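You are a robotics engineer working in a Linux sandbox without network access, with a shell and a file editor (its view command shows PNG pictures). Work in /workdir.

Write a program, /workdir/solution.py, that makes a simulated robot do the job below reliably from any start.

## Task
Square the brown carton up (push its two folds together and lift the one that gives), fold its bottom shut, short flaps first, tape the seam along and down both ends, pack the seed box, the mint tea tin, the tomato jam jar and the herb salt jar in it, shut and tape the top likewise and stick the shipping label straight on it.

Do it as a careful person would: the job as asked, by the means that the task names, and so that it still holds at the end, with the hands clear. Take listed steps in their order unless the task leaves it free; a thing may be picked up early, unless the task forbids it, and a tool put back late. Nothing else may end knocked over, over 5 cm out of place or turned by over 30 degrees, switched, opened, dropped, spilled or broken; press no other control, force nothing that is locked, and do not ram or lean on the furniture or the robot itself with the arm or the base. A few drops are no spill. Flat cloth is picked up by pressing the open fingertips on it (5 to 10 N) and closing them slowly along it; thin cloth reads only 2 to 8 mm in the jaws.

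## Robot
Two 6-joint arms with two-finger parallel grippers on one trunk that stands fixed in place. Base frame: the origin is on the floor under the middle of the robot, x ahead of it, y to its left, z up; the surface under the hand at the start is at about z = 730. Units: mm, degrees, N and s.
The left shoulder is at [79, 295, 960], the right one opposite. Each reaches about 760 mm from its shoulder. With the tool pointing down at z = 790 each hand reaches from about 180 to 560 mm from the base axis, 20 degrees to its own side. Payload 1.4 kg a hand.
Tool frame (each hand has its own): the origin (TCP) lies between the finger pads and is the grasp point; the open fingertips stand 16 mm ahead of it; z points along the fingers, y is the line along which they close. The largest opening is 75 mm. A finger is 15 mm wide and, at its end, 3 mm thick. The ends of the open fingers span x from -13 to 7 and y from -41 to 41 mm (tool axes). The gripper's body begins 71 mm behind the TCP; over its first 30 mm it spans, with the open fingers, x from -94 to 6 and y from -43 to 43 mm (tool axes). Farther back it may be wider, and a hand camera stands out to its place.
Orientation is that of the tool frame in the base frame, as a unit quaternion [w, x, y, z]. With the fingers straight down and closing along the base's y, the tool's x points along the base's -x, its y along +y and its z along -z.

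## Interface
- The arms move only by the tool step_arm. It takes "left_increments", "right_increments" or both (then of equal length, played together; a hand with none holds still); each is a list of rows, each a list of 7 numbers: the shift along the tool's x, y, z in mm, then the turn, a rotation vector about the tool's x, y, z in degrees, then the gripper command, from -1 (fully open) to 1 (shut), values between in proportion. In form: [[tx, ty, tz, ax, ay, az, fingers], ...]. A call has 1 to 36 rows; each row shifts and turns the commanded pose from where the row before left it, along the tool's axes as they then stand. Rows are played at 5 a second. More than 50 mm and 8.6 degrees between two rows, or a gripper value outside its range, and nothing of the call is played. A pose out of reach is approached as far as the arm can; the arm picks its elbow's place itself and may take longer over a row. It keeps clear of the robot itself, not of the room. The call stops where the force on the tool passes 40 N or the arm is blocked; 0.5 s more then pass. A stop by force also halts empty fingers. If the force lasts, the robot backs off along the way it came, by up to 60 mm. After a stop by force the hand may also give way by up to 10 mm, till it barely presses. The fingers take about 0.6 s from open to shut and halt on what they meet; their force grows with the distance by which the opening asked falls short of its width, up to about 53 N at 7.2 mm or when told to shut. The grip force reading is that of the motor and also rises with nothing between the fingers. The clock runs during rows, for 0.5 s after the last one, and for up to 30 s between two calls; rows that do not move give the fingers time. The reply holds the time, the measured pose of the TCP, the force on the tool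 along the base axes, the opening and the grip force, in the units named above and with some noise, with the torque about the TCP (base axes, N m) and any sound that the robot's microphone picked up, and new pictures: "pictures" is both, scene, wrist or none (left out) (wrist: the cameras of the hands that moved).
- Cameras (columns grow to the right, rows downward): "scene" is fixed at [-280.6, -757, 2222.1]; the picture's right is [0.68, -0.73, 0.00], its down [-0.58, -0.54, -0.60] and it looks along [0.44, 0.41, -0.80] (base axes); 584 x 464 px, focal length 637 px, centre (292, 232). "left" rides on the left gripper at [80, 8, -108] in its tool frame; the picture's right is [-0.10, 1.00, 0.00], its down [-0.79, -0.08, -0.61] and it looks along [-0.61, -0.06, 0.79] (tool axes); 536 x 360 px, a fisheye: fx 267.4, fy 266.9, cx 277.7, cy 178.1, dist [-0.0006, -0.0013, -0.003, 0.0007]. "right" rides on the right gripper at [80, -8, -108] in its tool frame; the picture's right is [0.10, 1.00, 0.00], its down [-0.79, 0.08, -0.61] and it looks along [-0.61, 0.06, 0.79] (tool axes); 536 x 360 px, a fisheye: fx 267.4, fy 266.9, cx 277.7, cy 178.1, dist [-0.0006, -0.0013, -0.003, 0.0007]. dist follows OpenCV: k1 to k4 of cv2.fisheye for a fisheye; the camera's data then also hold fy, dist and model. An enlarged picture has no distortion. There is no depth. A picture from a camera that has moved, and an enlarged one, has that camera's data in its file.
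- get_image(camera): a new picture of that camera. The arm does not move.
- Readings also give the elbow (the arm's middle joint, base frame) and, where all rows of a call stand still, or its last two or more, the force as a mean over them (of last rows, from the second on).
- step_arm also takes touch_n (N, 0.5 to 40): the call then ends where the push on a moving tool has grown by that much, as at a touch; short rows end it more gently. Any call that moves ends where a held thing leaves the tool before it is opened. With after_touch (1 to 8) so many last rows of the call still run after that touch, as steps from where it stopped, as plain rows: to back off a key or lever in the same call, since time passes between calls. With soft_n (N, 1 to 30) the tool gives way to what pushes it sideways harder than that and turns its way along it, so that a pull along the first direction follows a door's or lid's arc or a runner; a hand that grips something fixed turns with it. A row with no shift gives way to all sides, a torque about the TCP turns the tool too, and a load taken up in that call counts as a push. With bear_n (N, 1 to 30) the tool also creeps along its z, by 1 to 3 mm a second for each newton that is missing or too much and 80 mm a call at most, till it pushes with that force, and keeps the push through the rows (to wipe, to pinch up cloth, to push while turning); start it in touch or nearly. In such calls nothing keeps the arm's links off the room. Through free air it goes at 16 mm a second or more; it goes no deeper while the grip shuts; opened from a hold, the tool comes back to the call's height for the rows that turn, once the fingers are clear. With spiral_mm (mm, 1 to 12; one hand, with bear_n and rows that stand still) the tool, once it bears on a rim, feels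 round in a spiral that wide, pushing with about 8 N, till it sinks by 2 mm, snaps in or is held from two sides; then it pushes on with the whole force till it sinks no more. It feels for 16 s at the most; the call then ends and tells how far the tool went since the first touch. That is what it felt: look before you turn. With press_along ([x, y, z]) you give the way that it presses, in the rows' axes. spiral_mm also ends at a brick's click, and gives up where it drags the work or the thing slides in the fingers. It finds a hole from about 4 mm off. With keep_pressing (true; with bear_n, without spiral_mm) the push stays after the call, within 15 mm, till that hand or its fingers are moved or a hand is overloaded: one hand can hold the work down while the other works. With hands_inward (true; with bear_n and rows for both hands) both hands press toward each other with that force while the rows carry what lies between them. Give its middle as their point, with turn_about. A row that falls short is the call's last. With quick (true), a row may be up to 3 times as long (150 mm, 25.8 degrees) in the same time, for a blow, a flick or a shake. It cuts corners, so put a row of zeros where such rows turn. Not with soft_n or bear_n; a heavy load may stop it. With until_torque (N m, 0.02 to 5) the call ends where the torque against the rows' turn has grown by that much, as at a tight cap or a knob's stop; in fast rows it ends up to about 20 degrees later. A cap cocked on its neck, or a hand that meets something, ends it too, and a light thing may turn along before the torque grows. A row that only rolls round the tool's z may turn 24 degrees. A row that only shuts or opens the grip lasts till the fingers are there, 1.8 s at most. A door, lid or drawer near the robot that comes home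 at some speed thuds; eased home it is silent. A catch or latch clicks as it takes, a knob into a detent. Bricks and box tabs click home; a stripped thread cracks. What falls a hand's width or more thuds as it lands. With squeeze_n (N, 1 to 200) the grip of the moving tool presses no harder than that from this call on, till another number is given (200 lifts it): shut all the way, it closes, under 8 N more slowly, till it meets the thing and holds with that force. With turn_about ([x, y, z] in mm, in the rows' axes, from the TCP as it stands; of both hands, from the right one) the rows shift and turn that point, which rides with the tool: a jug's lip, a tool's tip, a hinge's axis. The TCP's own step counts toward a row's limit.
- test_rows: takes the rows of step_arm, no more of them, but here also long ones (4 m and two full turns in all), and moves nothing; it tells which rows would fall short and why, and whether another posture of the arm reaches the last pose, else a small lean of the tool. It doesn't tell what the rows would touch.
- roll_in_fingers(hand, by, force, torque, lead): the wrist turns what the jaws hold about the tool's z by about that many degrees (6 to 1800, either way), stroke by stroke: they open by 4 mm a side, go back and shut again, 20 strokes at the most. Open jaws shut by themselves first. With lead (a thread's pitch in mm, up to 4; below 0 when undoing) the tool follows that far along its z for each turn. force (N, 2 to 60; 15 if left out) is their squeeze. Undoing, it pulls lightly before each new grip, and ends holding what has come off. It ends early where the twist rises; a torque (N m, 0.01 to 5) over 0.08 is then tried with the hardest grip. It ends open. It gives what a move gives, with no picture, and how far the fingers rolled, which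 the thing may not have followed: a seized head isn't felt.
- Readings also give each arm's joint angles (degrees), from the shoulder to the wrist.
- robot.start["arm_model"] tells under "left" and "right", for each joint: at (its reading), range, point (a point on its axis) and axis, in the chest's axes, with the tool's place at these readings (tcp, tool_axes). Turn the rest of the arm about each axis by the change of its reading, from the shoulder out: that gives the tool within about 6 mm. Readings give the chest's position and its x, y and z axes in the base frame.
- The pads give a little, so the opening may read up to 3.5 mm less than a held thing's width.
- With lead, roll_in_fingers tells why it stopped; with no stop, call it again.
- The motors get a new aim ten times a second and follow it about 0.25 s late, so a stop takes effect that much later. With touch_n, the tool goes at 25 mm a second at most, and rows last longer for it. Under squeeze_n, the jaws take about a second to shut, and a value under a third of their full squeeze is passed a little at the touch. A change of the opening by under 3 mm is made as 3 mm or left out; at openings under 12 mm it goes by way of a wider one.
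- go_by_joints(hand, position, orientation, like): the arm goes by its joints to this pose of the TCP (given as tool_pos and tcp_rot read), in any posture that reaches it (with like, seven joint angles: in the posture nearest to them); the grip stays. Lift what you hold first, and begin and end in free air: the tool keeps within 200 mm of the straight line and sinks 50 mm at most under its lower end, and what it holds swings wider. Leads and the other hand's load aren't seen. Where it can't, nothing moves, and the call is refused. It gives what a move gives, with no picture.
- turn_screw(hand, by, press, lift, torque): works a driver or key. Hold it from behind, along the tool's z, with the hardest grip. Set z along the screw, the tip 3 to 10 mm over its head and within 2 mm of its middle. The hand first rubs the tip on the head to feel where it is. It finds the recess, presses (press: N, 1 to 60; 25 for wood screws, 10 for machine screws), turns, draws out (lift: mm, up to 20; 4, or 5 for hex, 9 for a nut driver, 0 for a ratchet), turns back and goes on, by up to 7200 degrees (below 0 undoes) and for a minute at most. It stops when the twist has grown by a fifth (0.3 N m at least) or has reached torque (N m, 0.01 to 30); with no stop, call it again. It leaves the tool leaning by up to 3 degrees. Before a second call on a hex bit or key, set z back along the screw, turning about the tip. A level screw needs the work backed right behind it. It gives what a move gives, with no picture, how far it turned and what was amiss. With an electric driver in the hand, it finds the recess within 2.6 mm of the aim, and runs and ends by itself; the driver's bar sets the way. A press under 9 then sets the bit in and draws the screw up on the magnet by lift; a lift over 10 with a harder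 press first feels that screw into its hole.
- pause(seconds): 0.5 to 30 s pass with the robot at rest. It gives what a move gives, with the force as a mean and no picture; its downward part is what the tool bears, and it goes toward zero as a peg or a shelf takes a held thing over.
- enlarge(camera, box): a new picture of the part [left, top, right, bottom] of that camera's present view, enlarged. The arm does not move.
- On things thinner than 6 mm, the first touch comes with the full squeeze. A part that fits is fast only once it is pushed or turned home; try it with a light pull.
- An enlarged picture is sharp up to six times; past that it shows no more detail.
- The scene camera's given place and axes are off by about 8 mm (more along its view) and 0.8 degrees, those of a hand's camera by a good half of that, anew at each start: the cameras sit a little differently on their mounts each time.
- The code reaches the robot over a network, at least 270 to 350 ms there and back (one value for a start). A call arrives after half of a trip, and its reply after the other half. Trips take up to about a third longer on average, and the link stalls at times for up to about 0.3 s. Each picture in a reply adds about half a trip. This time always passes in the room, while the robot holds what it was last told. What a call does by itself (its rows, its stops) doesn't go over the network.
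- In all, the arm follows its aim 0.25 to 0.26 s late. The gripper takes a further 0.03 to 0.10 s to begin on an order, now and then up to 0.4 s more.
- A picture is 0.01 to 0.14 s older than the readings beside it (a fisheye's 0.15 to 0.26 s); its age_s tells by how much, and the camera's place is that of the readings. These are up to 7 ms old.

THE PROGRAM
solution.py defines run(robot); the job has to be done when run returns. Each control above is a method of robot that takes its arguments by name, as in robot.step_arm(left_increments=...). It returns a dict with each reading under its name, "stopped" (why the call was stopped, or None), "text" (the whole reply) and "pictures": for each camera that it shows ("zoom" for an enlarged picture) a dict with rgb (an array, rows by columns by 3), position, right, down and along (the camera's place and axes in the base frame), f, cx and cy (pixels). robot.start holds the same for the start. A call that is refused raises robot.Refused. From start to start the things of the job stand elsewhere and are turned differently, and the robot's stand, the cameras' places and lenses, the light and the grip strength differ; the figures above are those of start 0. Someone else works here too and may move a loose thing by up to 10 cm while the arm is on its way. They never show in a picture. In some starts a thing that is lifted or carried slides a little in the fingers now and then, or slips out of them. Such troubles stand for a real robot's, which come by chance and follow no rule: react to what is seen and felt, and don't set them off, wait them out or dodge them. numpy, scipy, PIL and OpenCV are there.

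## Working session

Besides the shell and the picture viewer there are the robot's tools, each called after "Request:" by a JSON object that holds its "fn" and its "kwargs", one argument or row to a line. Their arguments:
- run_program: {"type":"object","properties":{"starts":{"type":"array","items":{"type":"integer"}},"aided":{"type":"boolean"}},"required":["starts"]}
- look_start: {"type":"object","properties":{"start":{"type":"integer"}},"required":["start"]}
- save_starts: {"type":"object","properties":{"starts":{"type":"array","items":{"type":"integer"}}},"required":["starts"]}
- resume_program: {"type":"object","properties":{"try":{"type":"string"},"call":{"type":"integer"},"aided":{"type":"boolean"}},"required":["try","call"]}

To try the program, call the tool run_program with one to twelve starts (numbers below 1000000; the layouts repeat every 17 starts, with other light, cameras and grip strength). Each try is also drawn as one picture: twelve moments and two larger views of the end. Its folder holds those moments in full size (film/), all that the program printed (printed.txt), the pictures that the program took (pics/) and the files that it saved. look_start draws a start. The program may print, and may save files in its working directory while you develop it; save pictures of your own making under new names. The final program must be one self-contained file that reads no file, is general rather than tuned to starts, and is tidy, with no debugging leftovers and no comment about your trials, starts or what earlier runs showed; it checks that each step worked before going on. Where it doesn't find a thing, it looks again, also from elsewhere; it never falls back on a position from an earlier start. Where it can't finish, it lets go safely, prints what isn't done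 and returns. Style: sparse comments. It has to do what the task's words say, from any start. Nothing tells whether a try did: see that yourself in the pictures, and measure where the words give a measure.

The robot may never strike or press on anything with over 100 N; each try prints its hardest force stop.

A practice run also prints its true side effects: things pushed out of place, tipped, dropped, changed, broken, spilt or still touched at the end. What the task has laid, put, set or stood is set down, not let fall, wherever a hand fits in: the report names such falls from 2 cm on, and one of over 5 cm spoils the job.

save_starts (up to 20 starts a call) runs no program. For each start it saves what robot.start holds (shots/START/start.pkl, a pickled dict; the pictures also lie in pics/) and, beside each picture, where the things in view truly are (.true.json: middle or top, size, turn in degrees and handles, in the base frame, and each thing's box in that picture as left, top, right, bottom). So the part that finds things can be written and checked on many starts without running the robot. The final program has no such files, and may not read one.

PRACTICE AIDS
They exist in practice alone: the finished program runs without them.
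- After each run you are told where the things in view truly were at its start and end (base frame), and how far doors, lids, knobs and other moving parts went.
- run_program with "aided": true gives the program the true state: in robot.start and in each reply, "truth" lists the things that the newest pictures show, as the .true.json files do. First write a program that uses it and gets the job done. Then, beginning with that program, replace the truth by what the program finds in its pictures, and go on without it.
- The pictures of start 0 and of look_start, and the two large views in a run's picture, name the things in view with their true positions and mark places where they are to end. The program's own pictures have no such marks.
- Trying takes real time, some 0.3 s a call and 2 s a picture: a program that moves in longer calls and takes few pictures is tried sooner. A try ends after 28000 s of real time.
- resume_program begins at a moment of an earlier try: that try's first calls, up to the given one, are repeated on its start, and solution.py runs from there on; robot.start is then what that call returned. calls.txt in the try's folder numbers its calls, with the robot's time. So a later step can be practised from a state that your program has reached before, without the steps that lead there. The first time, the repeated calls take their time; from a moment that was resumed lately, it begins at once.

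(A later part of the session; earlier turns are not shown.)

```bash
cd /workdir; ls; ls src dev runs | head -120; wc -l src/*
```

```text
dev
pics
runs
shots
solution.py
src
start0
dev:
bot0.py
build.sh
calib_study.py
calib_study2.py
cam0.py
dry.py
exp.py
kin.py
layouts.py
lib0.py
mk.sh
off.py
sheet.py
t_flip057.py
t_label059.py
t_tape056.py
tips_study.py
v
wrap.py

runs:
002_start8
003_start4
004_start4
005_start4
006_start4
007_start4
008_start4
009_start4
010_start4
011_start4
012_start4
013_start4
014_start4
015_start4
016_start4
017_start4
018_start4
019_start4
020_start4
021_start4
022_start4
023_start4
024_start4
025_start4
026_start4
027_start4
028_start4
029_start4
030_start4
031_start4
032_start4
033_start4
034_start4
035_start4
036_start4
037_start4
038_start4
039_start4
040_start4
041_start4
042_start4
043_start4
044_start4
045_start4
046_start4
047_start4
048_start4
049_start4
050_start4
051_start4
052_start4
053_start4
054_start4
055_start4
056_start4
057_start4
058_start4
059_start4
060_start10
060_start13
060_start15
060_start2
060_start4
060_start6

src:
a_geom.py
b_arm.py
c_vision.py
d_shapes.py
e_look.py
f_poses.py
  163 src/a_geom.py
  247 src/b_arm.py
  278 src/c_vision.py
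   60 src/d_shapes.py
  212 src/e_look.py
  133 src/f_poses.py
 1093 total
```

```bash
cd /workdir; cat src/a_geom.py src/b_arm.py
```

```text
"""Build a carton, pack it, seal it and label it. Units: mm, degrees, N."""
import itertools
from collections import namedtuple
from functools import cached_property

import cv2
import numpy as np
from scipy.optimize import least_squares

X, Y, Z = np.eye(3)
TABLE = 730.0


class Trouble(Exception):
    """A step did not work."""


class Slipped(Trouble):
    """The held thing left the fingers."""


# ---------------------------------------------------------------- geometry

def vec(*a):
    return np.array(a, float)


def unit(v):
    v = np.asarray(v, float)
    return v / np.maximum(np.linalg.norm(v, axis=-1, keepdims=True), 1e-9)


def cos(deg):
    return np.cos(np.radians(deg))


def sin(deg):
    return np.sin(np.radians(deg))


def wrap(deg, period=360):
    return (deg + period / 2) % period - period / 2


def spin(v):
    return cv2.Rodrigues(np.radians(np.asarray(v, float)))[0]


def rot(axis, deg):
    return spin(np.asarray(axis) * float(deg))


def rotvec(R):
    return np.degrees(cv2.Rodrigues(np.ascontiguousarray(R))[0].ravel())


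def axes(z, x):
    z = unit(z)
    x = unit(x - z * (z @ x))
    return np.column_stack([x, np.cross(z, x), z])


def pose(p=(0, 0, 0), R=None):
    T = np.eye(4)
    T[:3, 3] = p
    if R is not None:
        T[:3, :3] = R
    return T


def frame(x, y, yaw, z=TABLE):
    return pose((x, y, z), rot(Z, yaw))


def planar(T):
    return vec(T[0, 3], T[1, 3], np.degrees(np.arctan2(T[1, 0], T[0, 0])))


def inv(T):
    return pose(-T[:3, :3].T @ T[:3, 3], T[:3, :3].T)


def apply(T, p):
    return np.asarray(p, float) @ T[:3, :3].T + T[:3, 3]


def shifted(T, d):
    return pose(T[:3, 3] + d, T[:3, :3])


def blend(A, B, t):
    return pose(A[:3, 3] + t * (B[:3, 3] - A[:3, 3]), A[:3, :3] @ spin(t * rotvec(A[:3, :3].T @ B[:3, :3])))


def gap(A, B):
    return np.linalg.norm(A[:3, 3] - B[:3, 3]), np.linalg.norm(rotvec(A[:3, :3].T @ B[:3, :3]))


def pointing(azimuth, tilt, roll=0):
    """Tool axes: tilted from straight down towards the azimuth, with the camera underneath at roll 0."""
    return rot(Z, azimuth) @ rot(Y, 180 - tilt) @ rot(Z, roll)


DOWN = pointing(0, 0)


class Part:
    """A convex prism: a counter-clockwise outline in the xy plane of T, from z0 to z1."""

    def __init__(self, outline, z0, z1, colour, T=None):
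        self.outline, self.z0, self.z1, self.colour = np.asarray(outline, float), z0, z1, colour
        self.T = pose() if T is None else T

    def moved(self, T):
        return Part(self.outline, self.z0, self.z1, self.colour, T @ self.T)

    def corners(self):
        return apply(self.T, [(x, y, z) for z in (self.z0, self.z1) for x, y in self.outline])

    @cached_property
    def planes(self):
        along = unit(np.roll(self.outline, -1, 0) - self.outline)
        out = np.c_[along[:, 1], -along[:, 0]]
        normals = np.vstack([np.c_[out, np.zeros(len(out))], -Z, Z]) @ self.T[:3, :3].T
        return normals, np.r_[(out * self.outline).sum(1), -self.z0, self.z1] + normals @ self.T[:3, 3]

    def distance(self, points):
        normals, offsets = self.planes
        d = points @ normals.T - offsets
        side, end = d[:, :-2].max(1), d[:, -2:].max(1)
        return np.where((side > 0) & (end > 0), np.hypot(side, end), np.maximum(side, end))

    def blocks(self, eye, points):
        """Which of the segments from the eye to the points pass through the part."""
        normals, offsets = self.planes
        slope = (points - eye) @ normals.T
        t = (offsets - normals @ eye) / np.where(abs(slope) < 1e-9, 1e-9, slope)
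        enter = np.where(slope < 0, t, 0).max(1)
        return enter < np.where(slope >= 0, t, 1).min(1).clip(max=1)


def block(xs, ys, zs, colour=None, T=None):
    (x0, x1), (y0, y1) = sorted(xs), sorted(ys)
    return Part([(x0, y0), (x1, y0), (x1, y1), (x0, y1)], *sorted(zs), colour, T)


def cylinder(radius, zs, colour, centre=(0, 0)):
    a = np.arange(0, 360, 15)
    return Part(np.c_[cos(a), sin(a)] * radius * 1.005 + centre, *zs, colour)


def placed(parts, T):
    return [p.moved(T) for p in parts]


def corners_of(parts):
    return np.vstack([p.corners() for p in parts])


def grid(xs, ys, zs=(TABLE,)):
    return np.array(list(itertools.product(xs, ys, zs)), float)


# ---------------------------------------------------------------- arms

SIDE = {'left': 1.0, 'right': -1.0}
OTHER = {'left': 'right', 'right': 'left'}
Q_LOW, Q_HIGH = vec(-148, -88, 2, -88, 2, -118), vec(173, 118, 175, 88, 178, 118)
JOINT_STIFFNESS = vec(250, 400, 250, 20, 15, 9)  # N m per radian
SAG = vec(0, 2.1, 0, 3.9, 13, 0)  # degrees that the readings miss, per metre of the hand's lever
TIP = vec(0, 0, 16)
BODY = [block((-200, 130), (-440, 440), (600, 865)), block((-70, 60), (-60, 60), (865, 1800))]

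# A tool pose, and the force that the tool is to exert at one of its points.
Aim = namedtuple('Aim', 'T force at', defaults=((0, 0, 0), (0, 0, 0)))


def touch(F, place, R, point=TIP, force=(0, 0, 0)):
    """Bring a point of the tool to a place; place, tool axes and force are given in the frame F."""
    return Aim(F @ pose(vec(*place) - R @ point, R), F[:3, :3] @ force, point)


def beads(a, b, radius):
    n = int(np.linalg.norm(np.subtract(b, a)) / radius) + 2
    return np.c_[np.linspace(a, b, n), np.full(n, radius)]


FINGER = np.array([(3, 12, 4), (-4, 12, 4), (1, 2, 6), (-10, 0, 5), (-1, -12, 8), (-18, -12, 7), (-3, -30, 11),
                   (-22, -28, 10), (-38, -30, 8), (-6, -52, 13), (-30, -50, 13), (-55, -50, 12), (-84, -58, 11)], float)
PALM = np.vstack([beads((-8, y, -77), (-80, y, -77), 16) for y in (-29, 0, 29)]
                 + [beads((-44, 0, -100), (-44, 0, -166), 31), beads((-10, 0, -137), (70, 0, -128), 9), [(87, 0, -120, 19)]])


def hand_balls(opening):
    x, z, r = FINGER.T
    return np.vstack([np.c_[x, s * (opening / 2 + 0.8 * r), z, r] for s in (1, -1)] + [PALM])


class Arm:
    def __init__(self, name):
        self.name, s = name, SIDE[name]
        self.base = pose((60, 300 * s, 919))
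        self.points = np.array([(60, 0, 919), (80, 0, 960), (80, 0, 1224), (325, 0, 1284), (399, 0, 1284), (434, 0, 1284)]) + 300 * s * Y
        self.joint_axes = [-s * Z, Y, Y, Y, s * Z, -s * X]
        self.tool = pose((565.3, 300 * s, 1240), axes(X, -Z))
        self.mount, self.cmd, self.read = pose(), None, None
        self.set_errors(np.zeros(18))
        self.opening = 75.0
        self.release()

    def release(self):
        self.load, self.carried = [], np.zeros((0, 4))

    def set_errors(self, e):
        """How the true arm differs from its readings: at the base, in the joints and at the camera."""
        self.errors = np.array(e)
        self.base_error = self.base @ pose(e[:3], spin(e[3:6] - Y)) @ inv(self.base)
        self.joint_error = self.errors[6:12]
        self.camera = shifted(self.mount, e[12:15]) @ pose(R=spin(e[15:18]))

    def chain(self, q):
        R, p, joints = np.eye(3), np.zeros(3), []
        for point, axis, angle in zip(self.points, self.joint_axes, q - vec(0, 0, 90, 0, 90, 0)):
            pivot = R @ point + p
            joints.append((pivot, R @ axis))
            R = R @ rot(axis, angle)
            p = pivot - R @ point
        return pose(p, R) @ self.tool, joints

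    def solve(self, T):
        """Joint angles for a pose as read, and how many degrees they keep from the limits."""
        s, x, z = SIDE[self.name], T[:3, 0], T[:3, 2]
        w = T[:3, 3] - 166.3 * z - 44 * x - vec(60, 300 * s, 960)
        azimuth = np.arctan2(w[1], w[0])
        out, across = vec(np.cos(azimuth), np.sin(azimuth), 0), vec(-np.sin(azimuth), np.cos(azimuth), 0)
        pitch = np.arctan2(-z[2], z @ out)
        pitch += 2 * np.pi * (pitch < -0.75 * np.pi)
        ahead, under = out * np.cos(pitch) - Z * np.sin(pitch), -out * np.sin(pitch) - Z * np.cos(pitch)
        yaw = np.arcsin(np.clip(z @ across, -1, 1))
        roll = np.arctan2(-under @ T[:3, 1], under @ x)
        r, h = (w - 74 * ahead) @ out - 20, (w - 74 * ahead)[2]
        reach = np.hypot(r, h)
        bend = np.arccos(np.clip((reach ** 2 - 264 ** 2 - 252.24 ** 2) / (2 * 264 * 252.24), -1, 1))
        shoulder = np.arctan2(r, h) - np.arctan2(252.24 * np.sin(bend), 264 + 252.24 * np.cos(bend))
        q = np.degrees([-s * azimuth, shoulder, bend, pitch - shoulder - bend, s * yaw, -s * roll]) + vec(0, 0, 13.76, 76.24, 90, 0)
        return q, min((q - Q_LOW).min(), (Q_HIGH - q).min(), (516 - reach) / 2)

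    def torques(self, q, loads):
        T, joints = self.chain(q)
        pivots, directions = map(np.array, zip(*joints))
        return sum((np.cross(apply(T, at) - pivots, f) * directions).sum(1) for f, at in loads) / 1000

    def sag(self, q):
        return SAG * self.torques(q, [(-Z, (-44, 0, -110))])

    def true(self, q, sag=None):
        return self.base_error @ self.chain(q + self.joint_error + (self.sag(q) if sag is None else sag))[0]

    def now(self):
        return self.true(self.solve(self.read)[0])

    def joints_for(self, aim):
        """Joint angles to command so that the soft joints end at the aim, and their margin."""
        aim = aim if isinstance(aim, Aim) else Aim(aim)
        q, margin = self.solve(inv(self.base_error) @ aim.T)
        loads = [(f, at) for f, at in self.load + [aim[1:]] if any(f)]
        q = q - self.joint_error - self.sag(q) + (np.degrees(self.torques(q, loads) / JOINT_STIFFNESS) if loads else 0)
        return q, min(margin + 2, (q - Q_LOW).min(), (Q_HIGH - q).min()) if q[2] > 30 else min(margin, 2)

    def balls(self, q, opening=None):
        """Spheres (x, y, z, radius) that fill the arm, the hand and what it carries."""
        T, joints = self.true(q), self.chain(q + self.joint_error)[1]
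        p = [pivot for pivot, _ in joints]
        knee = p[3] - 215 * rot(joints[2][1], 13.76) @ unit(p[3] - p[2])
        hand = np.vstack([hand_balls(self.opening if opening is None else opening), self.carried])
        return np.vstack([beads(p[1] + 0.3 * (p[2] - p[1]), p[2], 40), beads(p[2], knee, 45), beads(knee, p[3], 38),
                          beads(p[3], p[4], 40), beads(p[4] - 30 * joints[4][1], p[4] + 30 * joints[4][1], 34),
                          np.c_[apply(T, hand[:, :3]), hand[:, 3]]])

    def balls_now(self):
        return self.balls(self.solve(self.read)[0])


def clearance(balls, parts):
    return min([(p.distance(balls[:, :3]) - balls[:, 3]).min() for p in parts], default=999)


def spacing(a, b):
    d2 = (a[:, :3] ** 2).sum(1)[:, None] + (b[:, :3] ** 2).sum(1) - 2 * a[:, :3] @ b[:, :3].T
    return (np.sqrt(d2.clip(0)) - a[:, 3:] - b[:, 3]).min()


class Motion:
    """Moves the arms in true coordinates and keeps track of what stands on the table."""

    def __init__(self, robot):
        self.robot, self.heard, self.things = robot, [], {}
        self.arms = {h: Arm(h) for h in SIDE}
        self.left, self.right = self.arms.values()
        self.take(robot.start)
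        for arm in self.arms.values():
            arm.cmd = arm.read

    def take(self, reply):
        self.reply = reply
        for h, arm in self.arms.items():
            w, *v = reply[h + '_tcp_rot']
            arm.read = pose(reply[h + '_tool_pos'], rot(unit(v), 2 * np.degrees(np.arctan2(np.linalg.norm(v), w))))
        for line in reply['text'].splitlines():
            if line.startswith('heard:'):
                self.heard += [sound.strip() for sound in line[6:].split(',')]

    def width(self, hand):
        return self.reply[hand + '_width']

    def force(self, hand):
        return vec(*self.reply.get(hand + '_mean force', self.reply[hand + '_force']))

    def play(self, paths, openings=None, **options):
        """Play commanded poses, one a row."""
        count = max(map(len, paths.values()))
        for first in range(0, count, 36):
            rows = {h: [] for h in paths}
            for h, i in itertools.product(paths, range(first, min(first + 36, count))):
                arm, T = self.arms[h], paths[h][min(i, len(paths[h]) - 1)]
                if openings and h in openings:
                    arm.opening = openings[h][min(i, len(openings[h]) - 1)]
                mm, deg = gap(arm.cmd, T)
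                T = blend(arm.cmd, T, min(1, 49 / max(mm, 1), 8.5 / max(deg, 1)))
                step, arm.cmd = inv(arm.cmd) @ T, T
                rows[h].append([*step[:3, 3].tolist(), *rotvec(step[:3, :3]).tolist(), float(1 - arm.opening / 37.5)])
            self.take(self.robot.step_arm(**{h + '_increments': r for h, r in rows.items()}, **options))
            stopped, text = self.reply['stopped'], self.reply['text']
            if stopped or 'out of reach' in text or 'would meet' in text:
                for h in paths:
                    if stopped or any(line.startswith(h) and 'short by' in line for line in text.splitlines()):
                        self.arms[h].cmd = self.arms[h].read
                if stopped:
                    raise (Slipped if 'left the tool' in stopped else Trouble)(stopped)

    def move(self, mm=25, deg=6, hold=0, **goals):
        """Go through the aims on straight lines, both hands in step."""
        goals = {h: g if isinstance(g, list) else [g] for h, g in goals.items()}
        paths, now = {h: [] for h in goals}, {h: self.arms[h].cmd for h in goals}
        for k in range(max(map(len, goals.values()))):
            to = {h: self.arms[h].chain(self.arms[h].joints_for(g[min(k, len(g) - 1)])[0])[0] for h, g in goals.items()}
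            n = int(np.ceil(max(max(np.divide(gap(now[h], to[h]), (mm, deg))) for h in goals) + 0.01))
            for h in goals:
                paths[h] += [blend(now[h], to[h], (i + 1) / n) for i in range(n)]
            now = to
        self.play({h: p + p[-1:] * hold for h, p in paths.items()})

    def jaws(self, hand, *openings, hold=3):
        self.play({hand: [self.arms[hand].cmd] * (len(openings) + hold)}, {hand: openings})

    def rise(self, *hands, by=60, mm=20):
        self.move(mm=mm, **{h: shifted(self.arms[h].now(), by * Z) for h in hands})

    def obstacles(self, *but):
        return [p for name, parts in self.things.items() if name not in but for p in parts]

    def room(self, hand, q, parts, other=None, opening=None):
        """The least distance of an arm at these angles from the table, the robot and the parts."""
        balls = self.arms[hand].balls(q, opening)
        least = min((balls[:, 2] - balls[:, 3]).min() - TABLE, clearance(balls, parts + BODY))
        return least if other is None else min(least, spacing(balls, other))

    def travel(self, hand, goal, hold=0, speed=1.0):
        """Go to the aim in joint space, over or round whatever is in the way."""
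        arm = self.arms[hand]
        parts, other = self.obstacles(), self.arms[OTHER[hand]].balls_now()
        start, end = arm.solve(arm.cmd)[0], arm.joints_for(goal)[0]
        room = lambda q: self.room(hand, q, parts, other)
        need = min(25, room(start) - 3, room(end) - 3)

        def between(a, b, step):
            return list(np.linspace(a, b, int(abs(b - a).max() / step) + 2)[1:])

        def raised(q, up, back):
            T = shifted(arm.true(q), up * Z + back * unit((arm.base[:3, 3] - arm.true(q)[:3, 3]) * (1, 1, 0)))
            return np.clip(arm.joints_for(T)[0], Q_LOW + 3, Q_HIGH - 3)

        def routes():
            yield []
            for up, back in ((50, 0), (100, 20), (170, 60), (60, 100), (240, 120)):
                a, b = raised(start, up, back), raised(end, up, back)
                yield from ([raised((start + end) / 2, up, back)], [a], [b], [a, b])
            for turn, up in itertools.product((start[0], end[0], 0, -25), (0, 100)):
                home = vec(turn, -15, 90, 70, 90, (start[5] + end[5]) / 2)
                yield [raised(start, up, 0), home, raised(end, up, 0)]

        best = -np.inf, None
        for via in routes():
            stops, least = [start, *via, end], np.inf
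            for q in (q for a, b in zip(stops, stops[1:]) for q in between(a, b, 4)):
                least = min(least, room(q))
                if least < best[0]:
                    break
            best = max(best, (least, stops), key=lambda r: r[0])
            if least >= need:
                break
        if best[0] < min(need, 0) - 10:
            raise Trouble(f'the {hand} arm has no free way')
        dense = [arm.chain(q)[0] for a, b in zip(best[1], best[1][1:]) for q in between(a, b, 0.5)]
        length = np.cumsum([max(np.divide(gap(A, B), (40 * speed, 7.5 * speed))) for A, B in zip([arm.cmd] + dense, dense)])
        t = np.linspace(0, 1, int(length[-1] * 1.2) + 3)[1:]
        rows = np.searchsorted(length, length[-1] * (t - 0.35 * sin(360 * t) / np.pi / 2)).clip(max=len(dense) - 1)
        self.play({hand: [dense[i] for i in rows[:-1]] + dense[-1:] * (hold + 1)})
```

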